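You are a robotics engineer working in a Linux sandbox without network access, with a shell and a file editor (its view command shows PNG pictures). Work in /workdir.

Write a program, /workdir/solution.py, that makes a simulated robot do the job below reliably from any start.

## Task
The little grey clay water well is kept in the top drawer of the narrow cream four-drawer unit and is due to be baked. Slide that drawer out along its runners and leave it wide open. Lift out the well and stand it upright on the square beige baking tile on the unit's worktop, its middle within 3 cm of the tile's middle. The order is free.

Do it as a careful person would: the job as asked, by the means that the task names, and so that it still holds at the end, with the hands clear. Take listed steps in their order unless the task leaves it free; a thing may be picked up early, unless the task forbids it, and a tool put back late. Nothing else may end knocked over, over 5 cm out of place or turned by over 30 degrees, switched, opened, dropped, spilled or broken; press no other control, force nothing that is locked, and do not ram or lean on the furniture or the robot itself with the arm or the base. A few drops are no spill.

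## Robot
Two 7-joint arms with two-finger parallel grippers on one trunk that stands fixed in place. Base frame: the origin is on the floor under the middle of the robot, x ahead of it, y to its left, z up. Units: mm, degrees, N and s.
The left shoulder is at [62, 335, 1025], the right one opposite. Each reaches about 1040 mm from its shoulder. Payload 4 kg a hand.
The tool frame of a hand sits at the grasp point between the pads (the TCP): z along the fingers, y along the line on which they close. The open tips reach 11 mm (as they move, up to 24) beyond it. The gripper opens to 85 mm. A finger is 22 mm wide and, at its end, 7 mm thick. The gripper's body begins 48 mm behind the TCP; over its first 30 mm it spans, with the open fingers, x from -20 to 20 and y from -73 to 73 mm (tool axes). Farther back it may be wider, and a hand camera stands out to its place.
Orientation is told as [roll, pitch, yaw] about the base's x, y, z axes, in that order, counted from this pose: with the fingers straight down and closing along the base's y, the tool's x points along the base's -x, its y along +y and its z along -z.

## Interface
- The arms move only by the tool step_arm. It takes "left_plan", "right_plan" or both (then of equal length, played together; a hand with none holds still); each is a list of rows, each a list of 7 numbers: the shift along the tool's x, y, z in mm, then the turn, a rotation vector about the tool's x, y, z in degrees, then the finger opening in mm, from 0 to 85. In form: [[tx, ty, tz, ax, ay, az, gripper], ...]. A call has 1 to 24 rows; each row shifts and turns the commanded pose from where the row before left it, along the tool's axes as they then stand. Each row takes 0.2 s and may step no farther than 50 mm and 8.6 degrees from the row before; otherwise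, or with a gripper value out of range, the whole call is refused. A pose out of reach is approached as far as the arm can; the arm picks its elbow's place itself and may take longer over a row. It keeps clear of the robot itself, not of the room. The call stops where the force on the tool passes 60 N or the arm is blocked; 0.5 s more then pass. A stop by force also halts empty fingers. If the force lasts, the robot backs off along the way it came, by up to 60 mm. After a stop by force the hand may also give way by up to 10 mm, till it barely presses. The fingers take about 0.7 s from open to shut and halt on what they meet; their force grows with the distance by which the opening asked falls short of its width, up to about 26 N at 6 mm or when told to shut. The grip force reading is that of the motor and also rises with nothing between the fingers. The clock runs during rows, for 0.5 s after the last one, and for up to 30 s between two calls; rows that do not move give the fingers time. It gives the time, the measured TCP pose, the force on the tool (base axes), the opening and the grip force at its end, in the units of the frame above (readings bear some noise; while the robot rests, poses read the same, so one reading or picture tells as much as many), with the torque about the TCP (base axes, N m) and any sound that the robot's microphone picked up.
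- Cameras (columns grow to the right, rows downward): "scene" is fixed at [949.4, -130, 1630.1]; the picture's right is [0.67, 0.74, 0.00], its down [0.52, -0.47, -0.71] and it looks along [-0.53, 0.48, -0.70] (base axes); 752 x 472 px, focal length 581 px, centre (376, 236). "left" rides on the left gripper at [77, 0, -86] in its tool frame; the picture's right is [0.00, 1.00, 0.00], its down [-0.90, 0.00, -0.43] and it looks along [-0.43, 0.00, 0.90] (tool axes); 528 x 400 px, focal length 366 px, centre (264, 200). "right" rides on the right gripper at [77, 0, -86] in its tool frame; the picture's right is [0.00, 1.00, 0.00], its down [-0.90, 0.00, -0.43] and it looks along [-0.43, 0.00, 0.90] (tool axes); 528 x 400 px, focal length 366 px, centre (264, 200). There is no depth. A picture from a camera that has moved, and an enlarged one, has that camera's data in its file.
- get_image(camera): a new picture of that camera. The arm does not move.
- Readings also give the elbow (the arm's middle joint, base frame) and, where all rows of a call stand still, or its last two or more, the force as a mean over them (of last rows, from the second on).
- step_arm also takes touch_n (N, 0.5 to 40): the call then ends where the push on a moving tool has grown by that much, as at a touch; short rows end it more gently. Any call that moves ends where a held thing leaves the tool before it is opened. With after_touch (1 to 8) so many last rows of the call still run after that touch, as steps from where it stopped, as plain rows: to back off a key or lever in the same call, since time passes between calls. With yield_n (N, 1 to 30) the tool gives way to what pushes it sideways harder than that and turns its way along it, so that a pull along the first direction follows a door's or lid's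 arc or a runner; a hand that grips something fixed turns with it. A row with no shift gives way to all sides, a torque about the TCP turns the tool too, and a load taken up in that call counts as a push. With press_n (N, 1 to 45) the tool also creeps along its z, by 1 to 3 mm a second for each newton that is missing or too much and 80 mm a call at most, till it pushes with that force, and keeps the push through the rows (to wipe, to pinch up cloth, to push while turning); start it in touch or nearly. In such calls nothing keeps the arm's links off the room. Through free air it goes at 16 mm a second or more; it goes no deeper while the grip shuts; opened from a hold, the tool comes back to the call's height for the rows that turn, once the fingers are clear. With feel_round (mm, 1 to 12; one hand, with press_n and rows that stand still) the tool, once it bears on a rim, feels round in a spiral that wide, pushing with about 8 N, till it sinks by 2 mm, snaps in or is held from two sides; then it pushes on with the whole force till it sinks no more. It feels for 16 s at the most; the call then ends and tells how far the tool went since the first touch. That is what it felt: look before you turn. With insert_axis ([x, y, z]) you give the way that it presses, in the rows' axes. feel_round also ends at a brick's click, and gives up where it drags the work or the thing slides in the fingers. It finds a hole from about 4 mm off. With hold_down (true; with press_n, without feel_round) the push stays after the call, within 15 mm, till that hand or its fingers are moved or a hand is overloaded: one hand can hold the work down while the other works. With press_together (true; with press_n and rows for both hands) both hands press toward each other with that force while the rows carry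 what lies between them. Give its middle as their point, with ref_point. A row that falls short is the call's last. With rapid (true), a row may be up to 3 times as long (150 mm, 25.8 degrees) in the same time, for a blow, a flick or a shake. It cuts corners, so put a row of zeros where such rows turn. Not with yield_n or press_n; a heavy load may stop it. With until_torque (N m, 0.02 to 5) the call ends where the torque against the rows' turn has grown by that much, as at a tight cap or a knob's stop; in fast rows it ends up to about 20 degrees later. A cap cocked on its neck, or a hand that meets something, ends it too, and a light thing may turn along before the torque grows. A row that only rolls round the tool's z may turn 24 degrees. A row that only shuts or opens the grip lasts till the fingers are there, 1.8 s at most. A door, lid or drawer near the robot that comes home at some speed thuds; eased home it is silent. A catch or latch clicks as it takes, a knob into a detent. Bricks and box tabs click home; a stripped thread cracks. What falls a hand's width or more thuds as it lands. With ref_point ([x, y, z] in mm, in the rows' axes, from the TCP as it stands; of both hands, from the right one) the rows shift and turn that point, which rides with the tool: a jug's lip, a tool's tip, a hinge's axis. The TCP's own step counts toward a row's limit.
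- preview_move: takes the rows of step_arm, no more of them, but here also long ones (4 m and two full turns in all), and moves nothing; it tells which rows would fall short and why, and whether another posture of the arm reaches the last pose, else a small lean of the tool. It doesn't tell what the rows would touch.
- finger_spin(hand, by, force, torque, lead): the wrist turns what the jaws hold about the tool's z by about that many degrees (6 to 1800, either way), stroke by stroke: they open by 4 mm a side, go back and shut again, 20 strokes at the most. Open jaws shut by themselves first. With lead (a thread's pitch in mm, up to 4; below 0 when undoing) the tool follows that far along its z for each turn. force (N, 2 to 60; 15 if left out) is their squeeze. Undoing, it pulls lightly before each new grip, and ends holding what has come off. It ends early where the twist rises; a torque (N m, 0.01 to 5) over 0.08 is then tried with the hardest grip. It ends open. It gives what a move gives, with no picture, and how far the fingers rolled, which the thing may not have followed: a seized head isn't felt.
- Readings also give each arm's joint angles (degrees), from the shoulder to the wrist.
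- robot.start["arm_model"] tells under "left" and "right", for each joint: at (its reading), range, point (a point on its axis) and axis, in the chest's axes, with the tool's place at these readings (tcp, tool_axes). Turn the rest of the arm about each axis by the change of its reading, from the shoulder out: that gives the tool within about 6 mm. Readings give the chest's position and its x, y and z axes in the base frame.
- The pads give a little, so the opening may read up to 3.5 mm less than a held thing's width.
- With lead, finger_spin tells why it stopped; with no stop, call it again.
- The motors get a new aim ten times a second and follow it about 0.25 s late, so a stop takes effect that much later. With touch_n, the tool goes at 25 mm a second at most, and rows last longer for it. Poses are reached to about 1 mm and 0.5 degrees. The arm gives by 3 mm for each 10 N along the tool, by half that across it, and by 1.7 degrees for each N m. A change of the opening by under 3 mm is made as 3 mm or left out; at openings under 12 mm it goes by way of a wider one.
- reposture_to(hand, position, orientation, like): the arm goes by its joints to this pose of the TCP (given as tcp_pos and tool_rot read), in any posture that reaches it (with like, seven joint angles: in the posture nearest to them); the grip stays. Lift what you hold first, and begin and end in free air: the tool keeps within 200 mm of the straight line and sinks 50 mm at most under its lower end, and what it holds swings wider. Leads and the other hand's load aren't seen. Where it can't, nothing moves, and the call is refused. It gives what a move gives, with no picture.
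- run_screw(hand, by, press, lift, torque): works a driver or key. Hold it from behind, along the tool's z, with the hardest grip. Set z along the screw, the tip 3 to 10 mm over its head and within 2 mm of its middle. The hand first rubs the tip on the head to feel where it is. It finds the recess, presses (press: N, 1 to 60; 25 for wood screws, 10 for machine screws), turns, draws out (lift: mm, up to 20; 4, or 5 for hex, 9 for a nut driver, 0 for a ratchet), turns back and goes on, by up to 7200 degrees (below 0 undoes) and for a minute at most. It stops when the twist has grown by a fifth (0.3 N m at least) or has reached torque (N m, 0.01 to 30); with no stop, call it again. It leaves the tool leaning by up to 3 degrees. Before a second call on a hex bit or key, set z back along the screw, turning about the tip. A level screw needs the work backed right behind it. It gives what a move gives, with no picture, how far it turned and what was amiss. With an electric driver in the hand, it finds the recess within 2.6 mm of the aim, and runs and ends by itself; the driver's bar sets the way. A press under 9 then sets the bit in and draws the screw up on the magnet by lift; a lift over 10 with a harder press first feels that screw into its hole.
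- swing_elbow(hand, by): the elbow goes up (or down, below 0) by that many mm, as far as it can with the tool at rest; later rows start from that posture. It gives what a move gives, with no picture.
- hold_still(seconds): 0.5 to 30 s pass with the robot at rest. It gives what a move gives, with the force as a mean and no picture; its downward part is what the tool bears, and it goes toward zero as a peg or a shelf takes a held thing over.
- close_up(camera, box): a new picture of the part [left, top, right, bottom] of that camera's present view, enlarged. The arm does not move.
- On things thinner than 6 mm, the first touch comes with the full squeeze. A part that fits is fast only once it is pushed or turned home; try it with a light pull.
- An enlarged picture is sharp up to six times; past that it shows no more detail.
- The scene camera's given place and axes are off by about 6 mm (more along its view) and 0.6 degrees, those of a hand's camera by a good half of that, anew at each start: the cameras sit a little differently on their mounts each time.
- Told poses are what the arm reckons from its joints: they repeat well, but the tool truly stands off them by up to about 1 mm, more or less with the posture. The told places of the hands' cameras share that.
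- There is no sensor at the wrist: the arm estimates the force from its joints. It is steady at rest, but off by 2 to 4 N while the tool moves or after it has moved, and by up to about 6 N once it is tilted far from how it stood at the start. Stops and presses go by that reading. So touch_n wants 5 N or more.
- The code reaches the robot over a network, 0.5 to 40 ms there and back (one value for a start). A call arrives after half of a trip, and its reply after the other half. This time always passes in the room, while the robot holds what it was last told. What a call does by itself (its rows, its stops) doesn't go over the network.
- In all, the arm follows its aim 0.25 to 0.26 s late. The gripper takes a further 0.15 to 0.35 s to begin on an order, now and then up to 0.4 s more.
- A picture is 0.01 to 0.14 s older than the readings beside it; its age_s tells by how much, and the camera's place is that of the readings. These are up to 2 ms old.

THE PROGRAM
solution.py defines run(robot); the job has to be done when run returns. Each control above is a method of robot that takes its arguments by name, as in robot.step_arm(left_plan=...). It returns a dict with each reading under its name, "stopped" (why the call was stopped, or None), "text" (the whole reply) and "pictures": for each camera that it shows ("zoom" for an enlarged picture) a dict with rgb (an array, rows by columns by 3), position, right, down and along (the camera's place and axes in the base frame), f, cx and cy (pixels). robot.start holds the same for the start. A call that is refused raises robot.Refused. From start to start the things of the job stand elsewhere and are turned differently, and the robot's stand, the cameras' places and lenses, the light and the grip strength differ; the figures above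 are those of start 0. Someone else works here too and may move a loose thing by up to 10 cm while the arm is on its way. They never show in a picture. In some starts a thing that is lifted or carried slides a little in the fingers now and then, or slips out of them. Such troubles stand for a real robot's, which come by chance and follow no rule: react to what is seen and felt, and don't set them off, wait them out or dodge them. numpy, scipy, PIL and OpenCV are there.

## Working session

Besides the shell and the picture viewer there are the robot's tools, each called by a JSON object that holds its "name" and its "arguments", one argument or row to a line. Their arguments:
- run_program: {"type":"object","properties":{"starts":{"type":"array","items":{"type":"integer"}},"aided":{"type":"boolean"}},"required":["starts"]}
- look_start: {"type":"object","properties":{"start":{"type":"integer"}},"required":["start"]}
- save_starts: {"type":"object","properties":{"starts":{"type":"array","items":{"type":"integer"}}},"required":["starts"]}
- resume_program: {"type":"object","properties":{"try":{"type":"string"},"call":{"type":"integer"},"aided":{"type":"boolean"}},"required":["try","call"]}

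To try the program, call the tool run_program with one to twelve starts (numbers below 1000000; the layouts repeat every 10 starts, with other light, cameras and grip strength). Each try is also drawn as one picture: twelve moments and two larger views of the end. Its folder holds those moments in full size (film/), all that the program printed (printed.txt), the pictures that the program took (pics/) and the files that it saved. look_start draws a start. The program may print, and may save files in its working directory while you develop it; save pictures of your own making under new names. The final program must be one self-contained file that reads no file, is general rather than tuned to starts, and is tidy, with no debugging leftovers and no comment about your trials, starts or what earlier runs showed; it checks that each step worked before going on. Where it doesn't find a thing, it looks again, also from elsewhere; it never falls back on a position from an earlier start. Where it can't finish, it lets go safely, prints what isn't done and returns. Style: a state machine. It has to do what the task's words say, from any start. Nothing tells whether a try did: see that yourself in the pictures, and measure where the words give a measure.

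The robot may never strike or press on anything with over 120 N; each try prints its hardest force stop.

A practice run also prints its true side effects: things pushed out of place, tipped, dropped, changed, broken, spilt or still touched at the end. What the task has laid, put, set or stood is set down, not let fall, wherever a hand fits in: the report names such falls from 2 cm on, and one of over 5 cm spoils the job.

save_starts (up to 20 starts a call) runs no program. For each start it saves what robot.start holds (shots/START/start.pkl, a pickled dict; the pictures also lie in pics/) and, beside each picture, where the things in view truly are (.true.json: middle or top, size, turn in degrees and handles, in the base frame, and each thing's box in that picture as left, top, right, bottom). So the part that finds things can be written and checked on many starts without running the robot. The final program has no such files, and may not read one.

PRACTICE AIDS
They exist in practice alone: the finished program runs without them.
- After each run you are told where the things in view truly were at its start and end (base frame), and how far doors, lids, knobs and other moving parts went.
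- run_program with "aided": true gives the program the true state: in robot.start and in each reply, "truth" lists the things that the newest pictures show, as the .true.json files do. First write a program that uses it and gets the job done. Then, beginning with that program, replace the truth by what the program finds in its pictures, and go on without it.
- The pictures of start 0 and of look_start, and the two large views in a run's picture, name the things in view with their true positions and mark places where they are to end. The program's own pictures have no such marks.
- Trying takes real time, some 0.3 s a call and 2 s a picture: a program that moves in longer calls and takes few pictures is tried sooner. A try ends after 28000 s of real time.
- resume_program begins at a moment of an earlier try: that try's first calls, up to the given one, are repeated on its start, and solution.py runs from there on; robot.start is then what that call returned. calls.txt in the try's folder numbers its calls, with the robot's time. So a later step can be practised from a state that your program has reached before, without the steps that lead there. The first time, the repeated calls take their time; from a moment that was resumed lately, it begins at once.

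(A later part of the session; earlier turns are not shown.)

{"name": "run_program", "arguments": {
  "starts": [41230,42341,43452,44563,45674,46785,47896,48907,49018,50129,51234,52345],
  "aided": false
}}

```text
start 41230: the program ran to its end; ended at 103 s after 60 calls; force stops 0; side effects: none; picture: runs/023_start41230/film.png
truly, at the start (base frame, mm): top drawer middle [714.0, 481.0, 748.0], slid to 0.0 (shut 0.0, open 445.0); baking tile top [760.0, 577.0, 876.0], turned -45.0 degrees; clay oven temperature dial middle [512.0, 538.0, 1062.0], turned to 0.0 degrees (shut 0.0, open 270.0); clay oven timer dial middle [512.0, 538.0, 964.0], turned to 0.0 degrees (shut 0.0, open 270.0); clay oven door middle [366.0, 704.0, 1013.0], turned to -0.0 degrees (shut 0.0, open 88.0); trivet middle [647.0, 414.0, 879.0], turned -45.0 degrees; sheeter crank middle [659.0, -61.0, 881.0], turned to 0.0 degrees (shut 0.0, open 360.0); rear roller middle [712.0, -65.0, 865.0], turned to 0.0 degrees (shut 0.0, open 360.0); baking tile middle [760.0, 577.0, 873.0], turned -42.0 degrees
truly, at the end (base frame, mm): top drawer middle [419.0, 186.0, 748.0], slid to 417.0 (shut 0.0, open 445.0); clay water well middle [754.0, 570.0, 901.0], turned -97.0 degrees; baking tile top [760.0, 577.0, 876.0], turned -45.0 degrees; clay oven temperature dial middle [512.0, 538.0, 1062.0], turned to 0.0 degrees (shut 0.0, open 270.0); clay oven timer dial middle [512.0, 538.0, 964.0], turned to 0.0 degrees (shut 0.0, open 270.0); clay oven door middle [366.0, 704.0, 1013.0], turned to -0.0 degrees (shut 0.0, open 88.0); trivet middle [647.0, 414.0, 879.0], turned -45.0 degrees
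truly, parts that move: top drawer slides from 0 (shut) to 445 (open) mm: 0 at the start, 0 to 417 on the way, 417 at the end; clay oven temperature dial turns from 0 (shut) to 270 (open) degrees: 0 at the start, 0 to 0 on the way, 0 at the end; clay oven timer dial turns from 0 (shut) to 270 (open) degrees: 0 at the start, 0 to 0 on the way, 0 at the end; clay oven door turns from 0 (shut) to 88 (open) degrees: -0 at the start, -0 to -0 on the way, -0 at the end; sheeter crank turns from 0 (shut) to 360 (open) degrees: 0 at the start, 0 to 0 on the way, 0 at the end; rear roller turns from 0 (shut) to 360 (open) degrees: 0 at the start, 0 to 0 on the way, 0 at the end; second drawer slides from 0 (shut) to 445 (open) mm: 0 at the start, 0 to 0 on the way, 0 at the end; third drawer slides from 0 (shut) to 445 (open) mm: 0 at the start, 0 to 0 on the way, 0 at the end
The drawer is out by 417 mm.
The well stands 5 mm from the tile's middle.

start 42341: the program ran to its end; ended at 166 s after 94 calls; force stops 0; side effects: none; picture: runs/023_start42341/film.png
truly, at the start (base frame, mm): top drawer middle [785.0, 410.0, 748.0], slid to 0.0 (shut 0.0, open 445.0); baking tile top [831.0, 506.0, 876.0], turned -45.0 degrees; clay oven temperature dial middle [583.0, 467.0, 1062.0], turned to 0.0 degrees (shut 0.0, open 270.0); clay oven timer dial middle [583.0, 467.0, 964.0], turned to 0.0 degrees (shut 0.0, open 270.0); clay oven door middle [437.0, 633.0, 1013.0], turned to -0.0 degrees (shut 0.0, open 88.0); trivet middle [718.0, 343.0, 879.0], turned -45.0 degrees; baking tile middle [831.0, 506.0, 873.0], turned -42.0 degrees; sheeter crank middle [729.0, -132.0, 881.0], turned to 0.0 degrees (shut 0.0, open 360.0)
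truly, at the end (base frame, mm): top drawer middle [472.0, 97.0, 748.0], slid to 443.3 (shut 0.0, open 445.0); clay water well middle [829.0, 502.0, 901.0], turned -112.0 degrees; baking tile top [831.0, 506.0, 876.0], turned -45.0 degrees; clay oven temperature dial middle [583.0, 467.0, 1062.0], turned to 0.0 degrees (shut 0.0, open 270.0); clay oven door middle [437.0, 633.0, 1013.0], turned to -0.0 degrees (shut 0.0, open 88.0); clay oven timer dial middle [583.0, 467.0, 964.0], turned to 0.0 degrees (shut 0.0, open 270.0)
truly, parts that move: top drawer slides from 0 (shut) to 445 (open) mm: 0 at the start, 0 to 443.3 on the way, 443.3 at the end; clay oven temperature dial turns from 0 (shut) to 270 (open) degrees: 0 at the start, 0 to 0 on the way, 0 at the end; clay oven timer dial turns from 0 (shut) to 270 (open) degrees: 0 at the start, 0 to 0 on the way, 0 at the end; clay oven door turns from 0 (shut) to 88 (open) degrees: -0 at the start, -0 to -0 on the way, -0 at the end; sheeter crank turns from 0 (shut) to 360 (open) degrees: 0 at the start, 0 to 0 on the way, 0 at the end; second drawer slides from 0 (shut) to 445 (open) mm: 0 at the start, 0 to 0 on the way, 0 at the end; rear roller turns from 0 (shut) to 360 (open) degrees: 0 at the start, 0 to 0 on the way, 0 at the end; third drawer slides from 0 (shut) to 445 (open) mm: 0 at the start, 0 to 0 on the way, 0 at the end
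The drawer is out by 444 mm.
The well stands 2 mm from the tile's middle.

start 43452: the program ran to its end; ended at 130 s after 72 calls; force stops 0; side effects: none; picture: runs/023_start43452/film.png
truly, at the start (base frame, mm): top drawer middle [895.0, -15.0, 748.0], slid to 0.0 (shut 0.0, open 445.0); baking tile top [995.0, 20.0, 876.0], turned -90.0 degrees; sheeter crank middle [472.0, -359.0, 881.0], turned to 0.0 degrees (shut 0.0, open 360.0); clay oven temperature dial middle [793.0, 168.0, 1062.0], turned to 0.0 degrees (shut 0.0, open 270.0); clay oven timer dial middle [793.0, 168.0, 964.0], turned to 0.0 degrees (shut 0.0, open 270.0); rear roller middle [507.0, -400.0, 865.0], turned to 0.0 degrees (shut 0.0, open 360.0); clay oven door middle [807.0, 389.0, 1013.0], turned to -0.0 degrees (shut 0.0, open 88.0)
truly, at the end (base frame, mm): top drawer middle [451.0, -15.0, 748.0], slid to 444.0 (shut 0.0, open 445.0); clay water well middle [996.0, 19.0, 901.0], turned 84.0 degrees; baking tile top [995.0, 20.0, 876.0], turned -90.0 degrees; sheeter crank middle [472.0, -359.0, 881.0], turned to 0.0 degrees (shut 0.0, open 360.0); rear roller middle [507.0, -400.0, 865.0], turned to 0.0 degrees (shut 0.0, open 360.0); thickness dial middle [490.0, -476.0, 857.0], turned to 0.0 degrees (shut 0.0, open 90.0)
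truly, parts that move: top drawer slides from 0 (shut) to 445 (open) mm: 0 at the start, 0 to 444 on the way, 444 at the end; sheeter crank turns from 0 (shut) to 360 (open) degrees: 0 at the start, 0 to 0 on the way, 0 at the end; clay oven temperature dial turns from 0 (shut) to 270 (open) degrees: 0 at the start, 0 to 0 on the way, 0 at the end; clay oven timer dial turns from 0 (shut) to 270 (open) degrees: 0 at the start, 0 to 0 on the way, 0 at the end; rear roller turns from 0 (shut) to 360 (open) degrees: 0 at the start, 0 to 0 on the way, 0 at the end; clay oven door turns from 0 (shut) to 88 (open) degrees: -0 at the start, -0 to -0 on the way, -0 at the end; second drawer slides from 0 (shut) to 445 (open) mm: 0 at the start, 0 to 0 on the way, 0 at the end; third drawer slides from 0 (shut) to 445 (open) mm: 0 at the start, 0 to 0 on the way, 0 at the end
The drawer is out by 444 mm.
The well stands 2 mm from the tile's middle.

start 44563: the program ran to its end; ended at 107 s after 62 calls; force stops 0; side effects: none; picture: runs/023_start44563/film.png
truly, at the start (base frame, mm): top drawer middle [785.0, 552.0, 748.0], slid to 0.0 (shut 0.0, open 445.0); baking tile top [831.0, 647.0, 876.0], turned -45.0 degrees; clay oven temperature dial middle [583.0, 609.0, 1062.0], turned to 0.0 degrees (shut 0.0, open 270.0); clay oven timer dial middle [583.0, 609.0, 964.0], turned to 0.0 degrees (shut 0.0, open 270.0); clay oven door middle [437.0, 775.0, 1013.0], turned to -0.0 degrees (shut 0.0, open 88.0); trivet middle [718.0, 484.0, 879.0], turned -45.0 degrees; sheeter crank middle [729.0, 9.0, 881.0], turned to 0.0 degrees (shut 0.0, open 360.0)
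truly, at the end (base frame, mm): top drawer middle [472.0, 239.0, 748.0], slid to 442.4 (shut 0.0, open 445.0); clay water well middle [832.0, 648.0, 901.0], turned 139.0 degrees; baking tile top [831.0, 647.0, 876.0], turned -45.0 degrees; clay oven temperature dial middle [583.0, 609.0, 1062.0], turned to 0.0 degrees (shut 0.0, open 270.0); clay oven timer dial middle [583.0, 609.0, 964.0], turned to 0.0 degrees (shut 0.0, open 270.0); clay oven door middle [437.0, 775.0, 1013.0], turned to -0.0 degrees (shut 0.0, open 88.0); trivet middle [718.0, 484.0, 879.0], turned -45.0 degrees
truly, parts that move: top drawer slides from 0 (shut) to 445 (open) mm: 0 at the start, 0 to 442.4 on the way, 442.4 at the end; clay oven temperature dial turns from 0 (shut) to 270 (open) degrees: 0 at the start, 0 to 0 on the way, 0 at the end; clay oven timer dial turns from 0 (shut) to 270 (open) degrees: 0 at the start, 0 to 0 on the way, 0 at the end; clay oven door turns from 0 (shut) to 88 (open) degrees: -0 at the start, -0 to -0 on the way, -0 at the end; sheeter crank turns from 0 (shut) to 360 (open) degrees: 0 at the start, 0 to 0 on the way, 0 at the end; second drawer slides from 0 (shut) to 445 (open) mm: 0 at the start, 0 to 0 on the way, 0 at the end; third drawer slides from 0 (shut) to 445 (open) mm: 0 at the start, 0 to 0 on the way, 0 at the end; dial turns from 0 (shut) to 355 (open) degrees: 0 at the start, 0 to 0 on the way, 0 at the end
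The drawer is out by 444 mm.
The well stands 2 mm from the tile's middle.

start 45674: the program ran to its end; ended at 107 s after 64 calls; force stops 0; side effects: none; picture: runs/023_start45674/film.png
truly, at the start (base frame, mm): top drawer middle [750.0, 375.0, 748.0], slid to 0.0 (shut 0.0, open 445.0); baking tile top [795.0, 470.0, 876.0], turned -45.0 degrees; clay oven temperature dial middle [547.0, 432.0, 1062.0], turned to 0.0 degrees (shut 0.0, open 270.0); clay oven timer dial middle [547.0, 432.0, 964.0], turned to 0.0 degrees (shut 0.0, open 270.0); clay oven door middle [402.0, 598.0, 1013.0], turned to -0.0 degrees (shut 0.0, open 88.0); sheeter crank middle [694.0, -167.0, 881.0], turned to 0.0 degrees (shut 0.0, open 360.0); rear roller middle [748.0, -171.0, 865.0], turned to 0.0 degrees (shut 0.0, open 360.0); trivet middle [682.0, 308.0, 879.0], turned -45.0 degrees
truly, at the end (base frame, mm): top drawer middle [436.0, 61.0, 748.0], slid to 443.5 (shut 0.0, open 445.0); clay water well middle [800.0, 471.0, 901.0], turned -27.0 degrees; baking tile top [795.0, 470.0, 876.0], turned -45.0 degrees; clay oven temperature dial middle [547.0, 432.0, 1062.0], turned to 0.0 degrees (shut 0.0, open 270.0); clay oven door middle [402.0, 598.0, 1013.0], turned to -0.0 degrees (shut 0.0, open 88.0); clay oven timer dial middle [547.0, 432.0, 964.0], turned to 0.0 degrees (shut 0.0, open 270.0); trivet middle [682.0, 308.0, 879.0], turned -45.0 degrees; paint pot middle [683.0, 702.0, 1405.0], turned -26.0 degrees
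truly, parts that move: top drawer slides from 0 (shut) to 445 (open) mm: 0 at the start, 0 to 443.5 on the way, 443.5 at the end; clay oven temperature dial turns from 0 (shut) to 270 (open) degrees: 0 at the start, 0 to 0 on the way, 0 at the end; clay oven timer dial turns from 0 (shut) to 270 (open) degrees: 0 at the start, 0 to 0 on the way, 0 at the end; clay oven door turns from 0 (shut) to 88 (open) degrees: -0 at the start, -0 to -0 on the way, -0 at the end; sheeter crank turns from 0 (shut) to 360 (open) degrees: 0 at the start, 0 to 0 on the way, 0 at the end; rear roller turns from 0 (shut) to 360 (open) degrees: 0 at the start, 0 to 0 on the way, 0 at the end; second drawer slides from 0 (shut) to 445 (open) mm: 0 at the start, 0 to 0 on the way, 0 at the end; third drawer slides from 0 (shut) to 445 (open) mm: 0 at the start, 0 to 0 on the way, 0 at the end
The drawer is out by 443 mm.
The well stands 3 mm from the tile's middle.

start 46785: the program ran to its end; ended at 111 s after 64 calls; force stops 0; side effects: none; picture: runs/023_start46785/film.png
truly, at the start (base frame, mm): top drawer middle [895.0, 185.0, 748.0], slid to 0.0 (shut 0.0, open 445.0); baking tile top [995.0, 220.0, 876.0], turned -90.0 degrees; sheeter crank middle [472.0, -159.0, 881.0], turned to 0.0 degrees (shut 0.0, open 360.0); rear roller middle [507.0, -200.0, 865.0], turned to 0.0 degrees (shut 0.0, open 360.0); thickness dial middle [490.0, -276.0, 857.0], turned to 0.0 degrees (shut 0.0, open 90.0); clay oven temperature dial middle [793.0, 368.0, 1062.0], turned to 0.0 degrees (shut 0.0, open 270.0); clay oven timer dial middle [793.0, 368.0, 964.0], turned to 0.0 degrees (shut 0.0, open 270.0); clay oven door middle [807.0, 589.0, 1013.0], turned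 to -0.0 degrees (shut 0.0, open 88.0); sanding block middle [515.0, -390.0, 771.0], turned -78.0 degrees
truly, at the end (base frame, mm): top drawer middle [453.0, 185.0, 748.0], slid to 442.4 (shut 0.0, open 445.0); clay water well middle [996.0, 221.0, 901.0], turned 74.0 degrees; baking tile top [995.0, 220.0, 876.0], turned -90.0 degrees; thickness dial middle [490.0, -276.0, 857.0], turned to 0.0 degrees (shut 0.0, open 90.0); clay oven temperature dial middle [793.0, 368.0, 1062.0], turned to 0.0 degrees (shut 0.0, open 270.0); rear roller middle [507.0, -200.0, 865.0], turned to 0.0 degrees (shut 0.0, open 360.0); sheeter crank middle [472.0, -159.0, 881.0], turned to 0.0 degrees (shut 0.0, open 360.0); sanding block middle [515.0, -390.0, 771.0], turned -78.0 degrees
truly, parts that move: top drawer slides from 0 (shut) to 445 (open) mm: 0 at the start, 0 to 442.4 on the way, 442.4 at the end; sheeter crank turns from 0 (shut) to 360 (open) degrees: 0 at the start, 0 to 0 on the way, 0 at the end; rear roller turns from 0 (shut) to 360 (open) degrees: 0 at the start, 0 to 0 on the way, 0 at the end; thickness dial turns from 0 (shut) to 90 (open) degrees: 0 at the start, 0 to 0 on the way, 0 at the end; clay oven temperature dial turns from 0 (shut) to 270 (open) degrees: 0 at the start, 0 to 0 on the way, 0 at the end; clay oven timer dial turns from 0 (shut) to 270 (open) degrees: 0 at the start, 0 to 0 on the way, 0 at the end; clay oven door turns from 0 (shut) to 88 (open) degrees: -0 at the start, -0 to -0 on the way, -0 at the end; second drawer slides from 0 (shut) to 445 (open) mm: 0 at the start, 0 to 0 on the way, 0 at the end
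The drawer is out by 443 mm.
The well stands 1 mm from the tile's middle.

start 47896: the program ran to its end; ended at 109 s after 64 calls; force stops 0; side effects: none; picture: runs/023_start47896/film.png
truly, at the start (base frame, mm): top drawer middle [845.0, 135.0, 748.0], slid to 0.0 (shut 0.0, open 445.0); baking tile top [945.0, 170.0, 876.0], turned -90.0 degrees; clay oven temperature dial middle [743.0, 318.0, 1062.0], turned to 0.0 degrees (shut 0.0, open 270.0); sheeter crank middle [422.0, -209.0, 881.0], turned to 0.0 degrees (shut 0.0, open 360.0); clay oven timer dial middle [743.0, 318.0, 964.0], turned to 0.0 degrees (shut 0.0, open 270.0); rear roller middle [457.0, -250.0, 865.0], turned to 0.0 degrees (shut 0.0, open 360.0); clay oven door middle [757.0, 539.0, 1013.0], turned to -0.0 degrees (shut 0.0, open 88.0); trivet middle [750.0, 135.0, 879.0], turned -90.0 degrees
truly, at the end (base frame, mm): top drawer middle [427.0, 135.0, 748.0], slid to 418.0 (shut 0.0, open 445.0); clay water well middle [949.0, 170.0, 901.0], turned -73.0 degrees; baking tile top [945.0, 170.0, 876.0], turned -90.0 degrees; thickness dial middle [440.0, -326.0, 857.0], turned to 0.0 degrees (shut 0.0, open 90.0); rear roller middle [457.0, -250.0, 865.0], turned to 0.0 degrees (shut 0.0, open 360.0); clay oven temperature dial middle [743.0, 318.0, 1062.0], turned to 0.0 degrees (shut 0.0, open 270.0); sheeter crank middle [422.0, -209.0, 881.0], turned to 0.0 degrees (shut 0.0, open 360.0); clay oven door middle [757.0, 539.0, 1013.0], turned to -0.0 degrees (shut 0.0, open 88.0); sanding block middle [465.0, -440.0, 771.0], turned -78.0 degrees
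truly, parts that move: top drawer slides from 0 (shut) to 445 (open) mm: 0 at the start, 0 to 418 on the way, 418 at the end; clay oven temperature dial turns from 0 (shut) to 270 (open) degrees: 0 at the start, 0 to 0 on the way, 0 at the end; sheeter crank turns from 0 (shut) to 360 (open) degrees: 0 at the start, 0 to 0 on the way, 0 at the end; clay oven timer dial turns from 0 (shut) to 270 (open) degrees: 0 at the start, 0 to 0 on the way, 0 at the end; rear roller turns from 0 (shut) to 360 (open) degrees: 0 at the start, 0 to 0 on the way, 0 at the end; clay oven door turns from 0 (shut) to 88 (open) degrees: -0 at the start, -0 to -0 on the way, -0 at the end; second drawer slides from 0 (shut) to 445 (open) mm: 0 at the start, 0 to 0 on the way, 0 at the end; third drawer slides from 0 (shut) to 445 (open) mm: 0 at the start, 0 to 0 on the way, 0 at the end
The drawer is out by 419 mm.
The well stands 3 mm from the tile's middle.

start 48907: the program ran to its end; ended at 110 s after 66 calls; force stops 0; side effects: none; picture: runs/023_start48907/film.png
truly, at the start (base frame, mm): top drawer middle [945.0, 135.0, 748.0], slid to 0.0 (shut 0.0, open 445.0); baking tile top [1045.0, 170.0, 876.0], turned -90.0 degrees; sheeter crank middle [522.0, -209.0, 881.0], turned to 0.0 degrees (shut 0.0, open 360.0); rear roller middle [557.0, -250.0, 865.0], turned to 0.0 degrees (shut 0.0, open 360.0); clay oven temperature dial middle [843.0, 318.0, 1062.0], turned to 0.0 degrees (shut 0.0, open 270.0); clay oven timer dial middle [843.0, 318.0, 964.0], turned to 0.0 degrees (shut 0.0, open 270.0)
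truly, at the end (base frame, mm): top drawer middle [500.0, 135.0, 748.0], slid to 445.0 (shut 0.0, open 445.0); clay water well middle [1045.0, 168.0, 901.0], turned -41.0 degrees; baking tile top [1045.0, 170.0, 876.0], turned -90.0 degrees; sheeter crank middle [522.0, -209.0, 881.0], turned to 0.0 degrees (shut 0.0, open 360.0); rear roller middle [557.0, -250.0, 865.0], turned to 0.0 degrees (shut 0.0, open 360.0)
truly, parts that move: top drawer slides from 0 (shut) to 445 (open) mm: 0 at the start, 0 to 445 on the way, 445 at the end; sheeter crank turns from 0 (shut) to 360 (open) degrees: 0 at the start, 0 to 0 on the way, 0 at the end; rear roller turns from 0 (shut) to 360 (open) degrees: 0 at the start, 0 to 0 on the way, 0 at the end; clay oven temperature dial turns from 0 (shut) to 270 (open) degrees: 0 at the start, 0 to 0 on the way, 0 at the end; clay oven timer dial turns from 0 (shut) to 270 (open) degrees: 0 at the start, 0 to 0 on the way, 0 at the end; second drawer slides from 0 (shut) to 445 (open) mm: 0 at the start, 0 to 0 on the way, 0 at the end; third drawer slides from 0 (shut) to 445 (open) mm: 0 at the start, 0 to 0 on the way, 0 at the end; clay oven door turns from 0 (shut) to 88 (open) degrees: -0 at the start, -0 to -0 on the way, -0 at the end
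The drawer is out by 444 mm.
The well stands 2 mm from the tile's middle.

start 49018: the program ran to its end; ended at 110 s after 63 calls; force stops 0; side effects: none; picture: runs/023_start49018/film.png
truly, at the start (base frame, mm): top drawer middle [895.0, -115.0, 748.0], slid to 0.0 (shut 0.0, open 445.0); baking tile top [995.0, -80.0, 876.0], turned -90.0 degrees; sheeter crank middle [472.0, -459.0, 881.0], turned to 0.0 degrees (shut 0.0, open 360.0); rear roller middle [507.0, -500.0, 865.0], turned to 0.0 degrees (shut 0.0, open 360.0); thickness dial middle [490.0, -576.0, 857.0], turned to 0.0 degrees (shut 0.0, open 90.0); clay oven temperature dial middle [793.0, 68.0, 1062.0], turned to 0.0 degrees (shut 0.0, open 270.0); clay oven timer dial middle [793.0, 68.0, 964.0], turned to 0.0 degrees (shut 0.0, open 270.0); clay oven door middle [807.0, 289.0, 1013.0], turned to -0.0 degrees (shut 0.0, open 88.0); trivet middle [800.0, -115.0, 879.0], turned -90.0 degrees
truly, at the end (base frame, mm): top drawer middle [450.0, -115.0, 748.0], slid to 445.0 (shut 0.0, open 445.0); clay water well middle [1000.0, -78.0, 901.0], turned 13.0 degrees; baking tile top [995.0, -80.0, 876.0], turned -90.0 degrees; sheeter crank middle [472.0, -459.0, 881.0], turned to 0.0 degrees (shut 0.0, open 360.0); rear roller middle [507.0, -500.0, 865.0], turned to 0.0 degrees (shut 0.0, open 360.0); thickness dial middle [490.0, -576.0, 857.0], turned to 0.0 degrees (shut 0.0, open 90.0)
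truly, parts that move: top drawer slides from 0 (shut) to 445 (open) mm: 0 at the start, 0 to 445 on the way, 445 at the end; sheeter crank turns from 0 (shut) to 360 (open) degrees: 0 at the start, 0 to 0 on the way, 0 at the end; rear roller turns from 0 (shut) to 360 (open) degrees: 0 at the start, 0 to 0 on the way, 0 at the end; thickness dial turns from 0 (shut) to 90 (open) degrees: 0 at the start, 0 to 0 on the way, 0 at the end; clay oven temperature dial turns from 0 (shut) to 270 (open) degrees: 0 at the start, 0 to 0 on the way, 0 at the end; clay oven timer dial turns from 0 (shut) to 270 (open) degrees: 0 at the start, 0 to 0 on the way, 0 at the end; clay oven door turns from 0 (shut) to 88 (open) degrees: -0 at the start, -0 to -0 on the way, -0 at the end; kitchen scale tare button slides from 0 (shut) to 2 (open) mm: -0 at the start, -0 to -0 on the way, -0 at the end
The drawer is out by 445 mm.
The well stands 3 mm from the tile's middle.

start 50129: the program ran to its end; ended at 97 s after 57 calls; force stops 0; side effects: none; picture: runs/023_start50129/film.png
truly, at the start (base frame, mm): top drawer middle [785.0, 481.0, 748.0], slid to 0.0 (shut 0.0, open 445.0); baking tile top [831.0, 577.0, 876.0], turned -45.0 degrees; clay oven temperature dial middle [583.0, 538.0, 1062.0], turned to 0.0 degrees (shut 0.0, open 270.0); clay oven door middle [437.0, 704.0, 1013.0], turned to -0.0 degrees (shut 0.0, open 88.0); clay oven timer dial middle [583.0, 538.0, 964.0], turned to 0.0 degrees (shut 0.0, open 270.0); sheeter crank middle [729.0, -61.0, 881.0], turned to 0.0 degrees (shut 0.0, open 360.0); trivet middle [718.0, 414.0, 879.0], turned -45.0 degrees
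truly, at the end (base frame, mm): top drawer middle [470.0, 167.0, 748.0], slid to 444.7 (shut 0.0, open 445.0); clay water well middle [833.0, 574.0, 901.0], turned 50.0 degrees; baking tile top [831.0, 577.0, 876.0], turned -45.0 degrees; clay oven temperature dial middle [583.0, 538.0, 1062.0], turned to 0.0 degrees (shut 0.0, open 270.0); clay oven timer dial middle [583.0, 538.0, 964.0], turned to 0.0 degrees (shut 0.0, open 270.0); clay oven door middle [437.0, 704.0, 1013.0], turned to -0.0 degrees (shut 0.0, open 88.0); trivet middle [718.0, 414.0, 879.0], turned -45.0 degrees
truly, parts that move: top drawer slides from 0 (shut) to 445 (open) mm: 0 at the start, 0 to 444.7 on the way, 444.7 at the end; clay oven temperature dial turns from 0 (shut) to 270 (open) degrees: 0 at the start, 0 to 0 on the way, 0 at the end; clay oven door turns from 0 (shut) to 88 (open) degrees: -0 at the start, -0 to -0 on the way, -0 at the end; clay oven timer dial turns from 0 (shut) to 270 (open) degrees: 0 at the start, 0 to 0 on the way, 0 at the end; sheeter crank turns from 0 (shut) to 360 (open) degrees: 0 at the start, 0 to 0 on the way, 0 at the end; second drawer slides from 0 (shut) to 445 (open) mm: 0 at the start, 0 to 0 on the way, 0 at the end; third drawer slides from 0 (shut) to 445 (open) mm: 0 at the start, 0 to 0 on the way, 0 at the end; dial turns from 0 (shut) to 355 (open) degrees: 0 at the start, 0 to 0 on the way, 0 at the end
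The drawer is out by 444 mm.
The well stands 5 mm from the tile's middle.

start 51234: the program ran to its end; ended at 105 s after 63 calls; force stops 0; side effects: none; picture: runs/023_start51234/film.png
truly, at the start (base frame, mm): top drawer middle [750.0, 375.0, 748.0], slid to 0.0 (shut 0.0, open 445.0); baking tile top [795.0, 470.0, 876.0], turned -45.0 degrees; clay oven temperature dial middle [547.0, 432.0, 1062.0], turned to 0.0 degrees (shut 0.0, open 270.0); clay oven timer dial middle [547.0, 432.0, 964.0], turned to 0.0 degrees (shut 0.0, open 270.0); clay oven door middle [402.0, 598.0, 1013.0], turned to -0.0 degrees (shut 0.0, open 88.0); trivet middle [682.0, 308.0, 879.0], turned -45.0 degrees; baking tile middle [795.0, 470.0, 873.0], turned -42.0 degrees; sheeter crank middle [694.0, -167.0, 881.0], turned to 0.0 degrees (shut 0.0, open 360.0)
truly, at the end (base frame, mm): top drawer middle [435.0, 60.0, 748.0], slid to 444.9 (shut 0.0, open 445.0); clay water well middle [799.0, 469.0, 901.0], turned -48.0 degrees; baking tile top [795.0, 470.0, 876.0], turned -45.0 degrees; clay oven temperature dial middle [547.0, 432.0, 1062.0], turned to 0.0 degrees (shut 0.0, open 270.0); clay oven door middle [402.0, 598.0, 1013.0], turned to -0.0 degrees (shut 0.0, open 88.0); clay oven timer dial middle [547.0, 432.0, 964.0], turned to 0.0 degrees (shut 0.0, open 270.0); trivet middle [682.0, 308.0, 879.0], turned -45.0 degrees
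truly, parts that move: top drawer slides from 0 (shut) to 445 (open) mm: 0 at the start, 0 to 444.9 on the way, 444.9 at the end; clay oven temperature dial turns from 0 (shut) to 270 (open) degrees: 0 at the start, 0 to 0 on the way, 0 at the end; clay oven timer dial turns from 0 (shut) to 270 (open) degrees: 0 at the start, 0 to 0 on the way, 0 at the end; clay oven door turns from 0 (shut) to 88 (open) degrees: -0 at the start, -0 to -0 on the way, -0 at the end; sheeter crank turns from 0 (shut) to 360 (open) degrees: 0 at the start, 0 to 0 on the way, 0 at the end; rear roller turns from 0 (shut) to 360 (open) degrees: 0 at the start, 0 to 0 on the way, 0 at the end; second drawer slides from 0 (shut) to 445 (open) mm: 0 at the start, 0 to 0 on the way, 0 at the end; third drawer slides from 0 (shut) to 445 (open) mm: 0 at the start, 0 to 0 on the way, 0 at the end
The drawer is out by 444 mm.
The well stands 2 mm from the tile's middle.

start 52345: the program ran to its end; ended at 106 s after 61 calls; force stops 0; side effects: none; picture: runs/023_start52345/film.png
truly, at the start (base frame, mm): top drawer middle [895.0, 185.0, 748.0], slid to 0.0 (shut 0.0, open 445.0); baking tile top [995.0, 220.0, 876.0], turned -90.0 degrees; sheeter crank middle [472.0, -159.0, 881.0], turned to 0.0 degrees (shut 0.0, open 360.0); rear roller middle [507.0, -200.0, 865.0], turned to 0.0 degrees (shut 0.0, open 360.0); clay oven temperature dial middle [793.0, 368.0, 1062.0], turned to 0.0 degrees (shut 0.0, open 270.0); clay oven timer dial middle [793.0, 368.0, 964.0], turned to 0.0 degrees (shut 0.0, open 270.0); clay oven door middle [807.0, 589.0, 1013.0], turned to -0.0 degrees (shut 0.0, open 88.0); trivet middle [800.0, 185.0, 879.0], turned -90.0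 degrees
truly, at the end (base frame, mm): top drawer middle [450.0, 185.0, 748.0], slid to 445.0 (shut 0.0, open 445.0); clay water well middle [994.0, 215.0, 901.0], turned -7.0 degrees; baking tile top [995.0, 220.0, 876.0], turned -90.0 degrees; thickness dial middle [490.0, -276.0, 857.0], turned to 0.0 degrees (shut 0.0, open 90.0); clay oven temperature dial middle [793.0, 368.0, 1062.0], turned to 0.0 degrees (shut 0.0, open 270.0); rear roller middle [507.0, -200.0, 865.0], turned to 0.0 degrees (shut 0.0, open 360.0); sheeter crank middle [472.0, -159.0, 881.0], turned to 0.0 degrees (shut 0.0, open 360.0); sanding block middle [515.0, -390.0, 771.0], turned -78.0 degrees
truly, parts that move: top drawer slides from 0 (shut) to 445 (open) mm: 0 at the start, 0 to 445 on the way, 445 at the end; sheeter crank turns from 0 (shut) to 360 (open) degrees: 0 at the start, 0 to 0 on the way, 0 at the end; rear roller turns from 0 (shut) to 360 (open) degrees: 0 at the start, 0 to 0 on the way, 0 at the end; clay oven temperature dial turns from 0 (shut) to 270 (open) degrees: 0 at the start, 0 to 0 on the way, 0 at the end; clay oven timer dial turns from 0 (shut) to 270 (open) degrees: 0 at the start, 0 to 0 on the way, 0 at the end; clay oven door turns from 0 (shut) to 88 (open) degrees: -0 at the start, -0 to -0 on the way, -0 at the end; second drawer slides from 0 (shut) to 445 (open) mm: 0 at the start, 0 to 0 on the way, 0 at the end; third drawer slides from 0 (shut) to 445 (open) mm: 0 at the start, 0 to 0 on the way, 0 at the end
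The drawer is out by 444 mm.
The well stands 4 mm from the tile's middle.
```

View /workdir/runs/023_start41230/film.png

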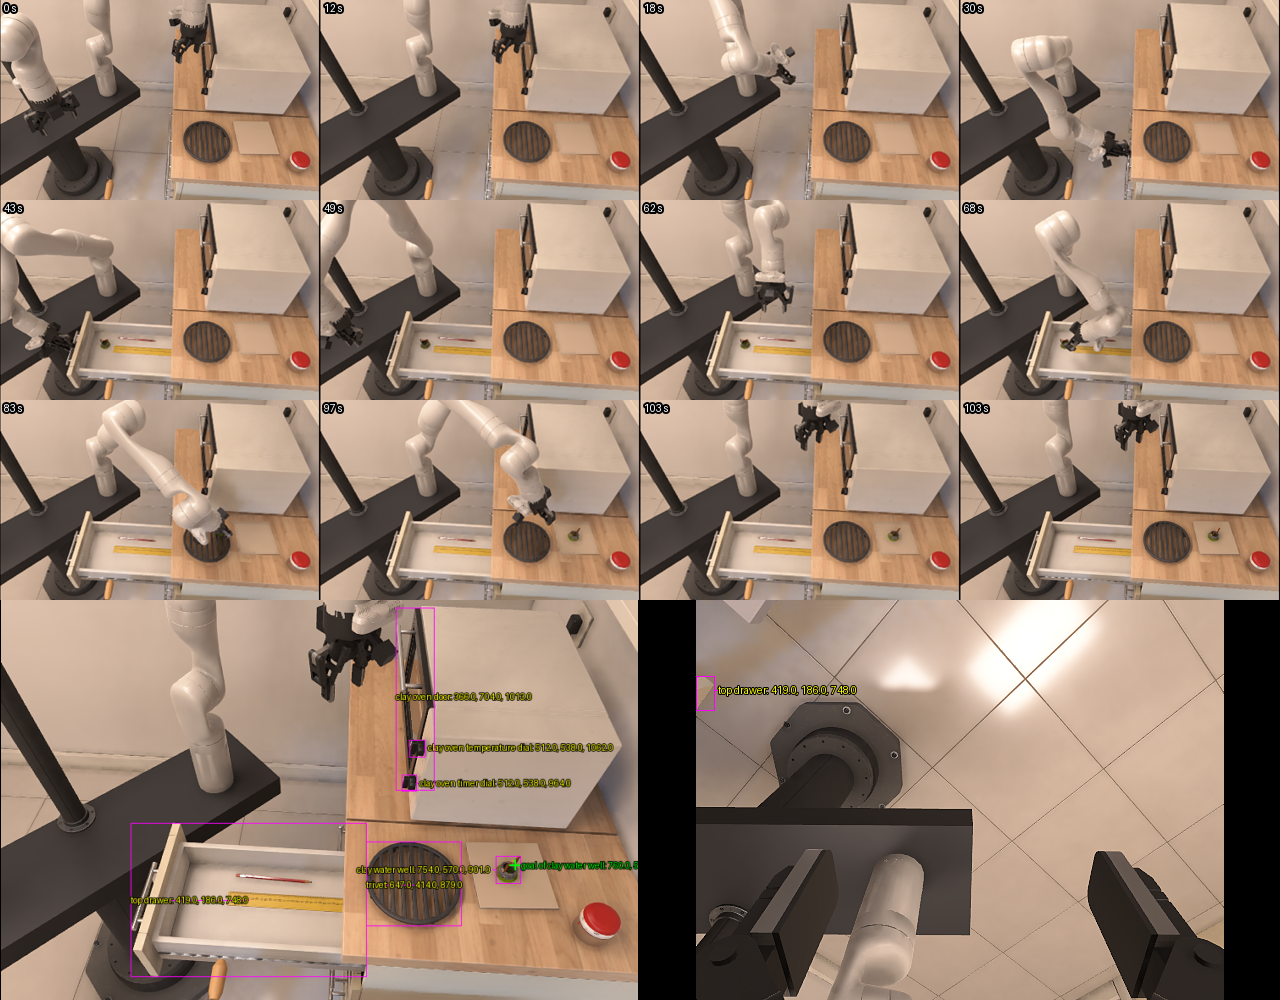

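View /workdir/runs/023_start42341/film.png

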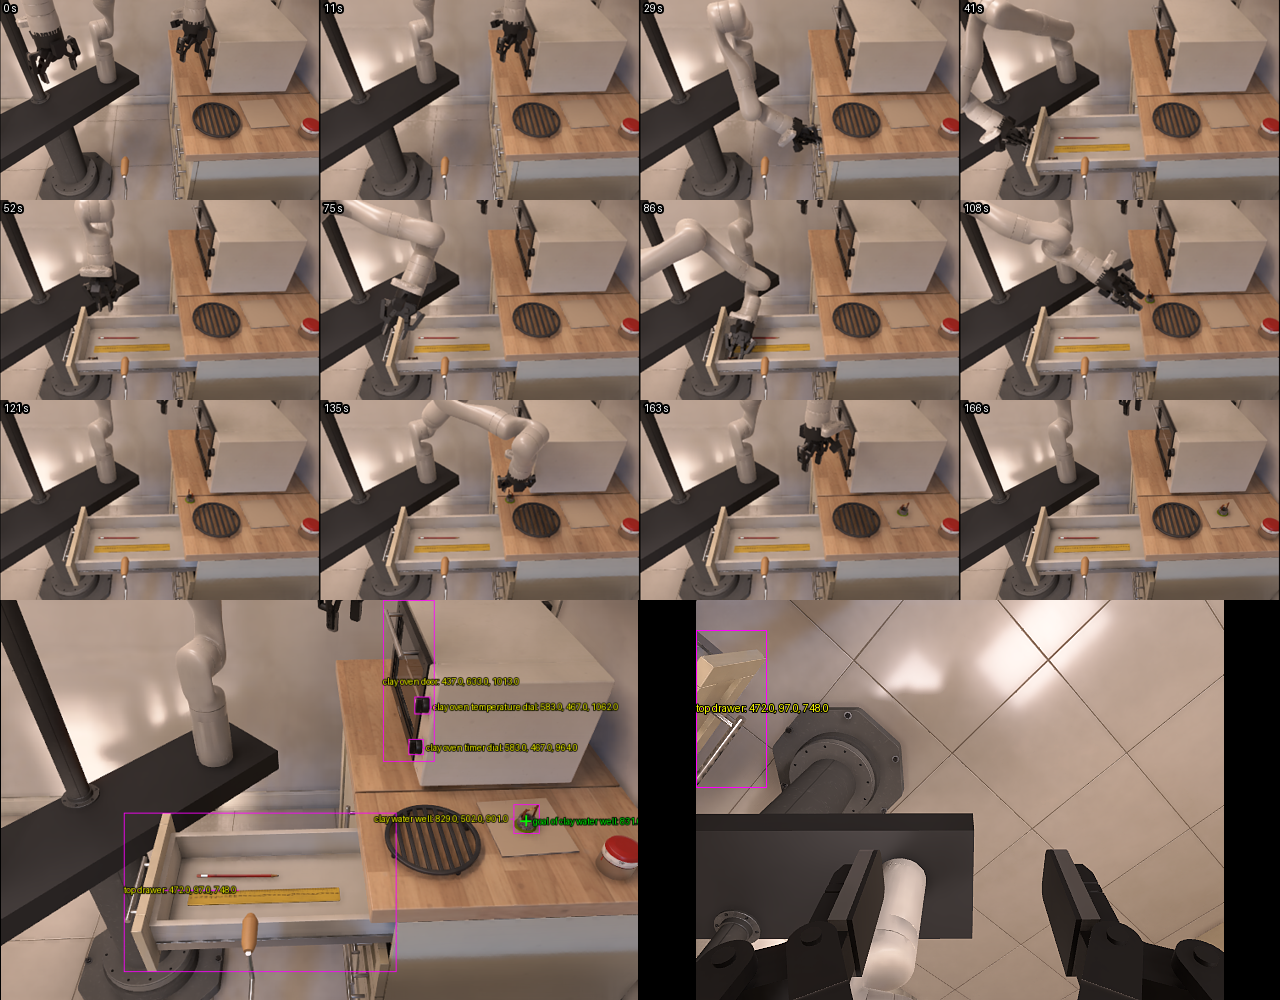

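```bash
cd /workdir && cmp solution.py runs/023_start41230/solution.py && echo same; cat runs/023_*/printed.txt | grep -v "drawer is out\|well stands" | wc -l; ls runs/023_start41230/film; python - <<'E'
from PIL import Image, ImageDraw
import glob
ds=sorted(glob.glob('/workdir/runs/023_start*'))
W=Image.new('RGB',(4*426,3*266))
for i,d in enumerate(ds):
    im=Image.open(d+'/film.png').convert('RGB').crop((0,600,640,1000)).resize((426,266))
    ImageDraw.Draw(im).text((4,4),d[-5:],fill=(255,0,0)); W.paste(im,(i%4*426,i//4*266))
W.save('/workdir/dev/ends_023.png')
E
```

```text
same
0
00_0s.png
01_12s.png
02_18s.png
03_30s.png
04_43s.png
05_49s.png
06_62s.png
07_68s.png
08_83s.png
09_97s.png
10_103s.png
11_103s.png
```

View /workdir/dev/ends_023.png

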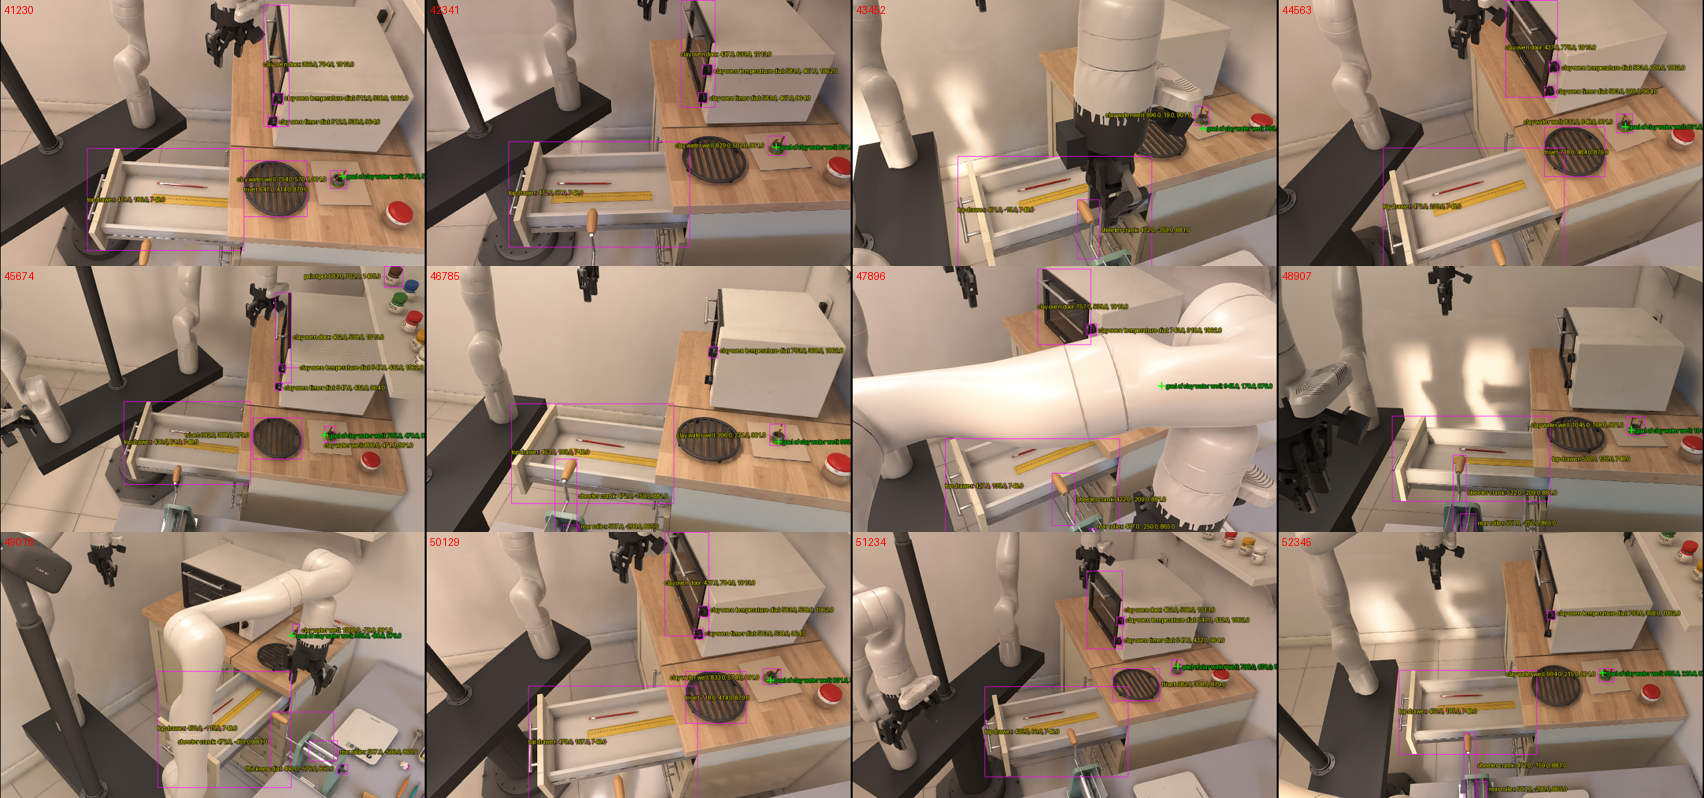

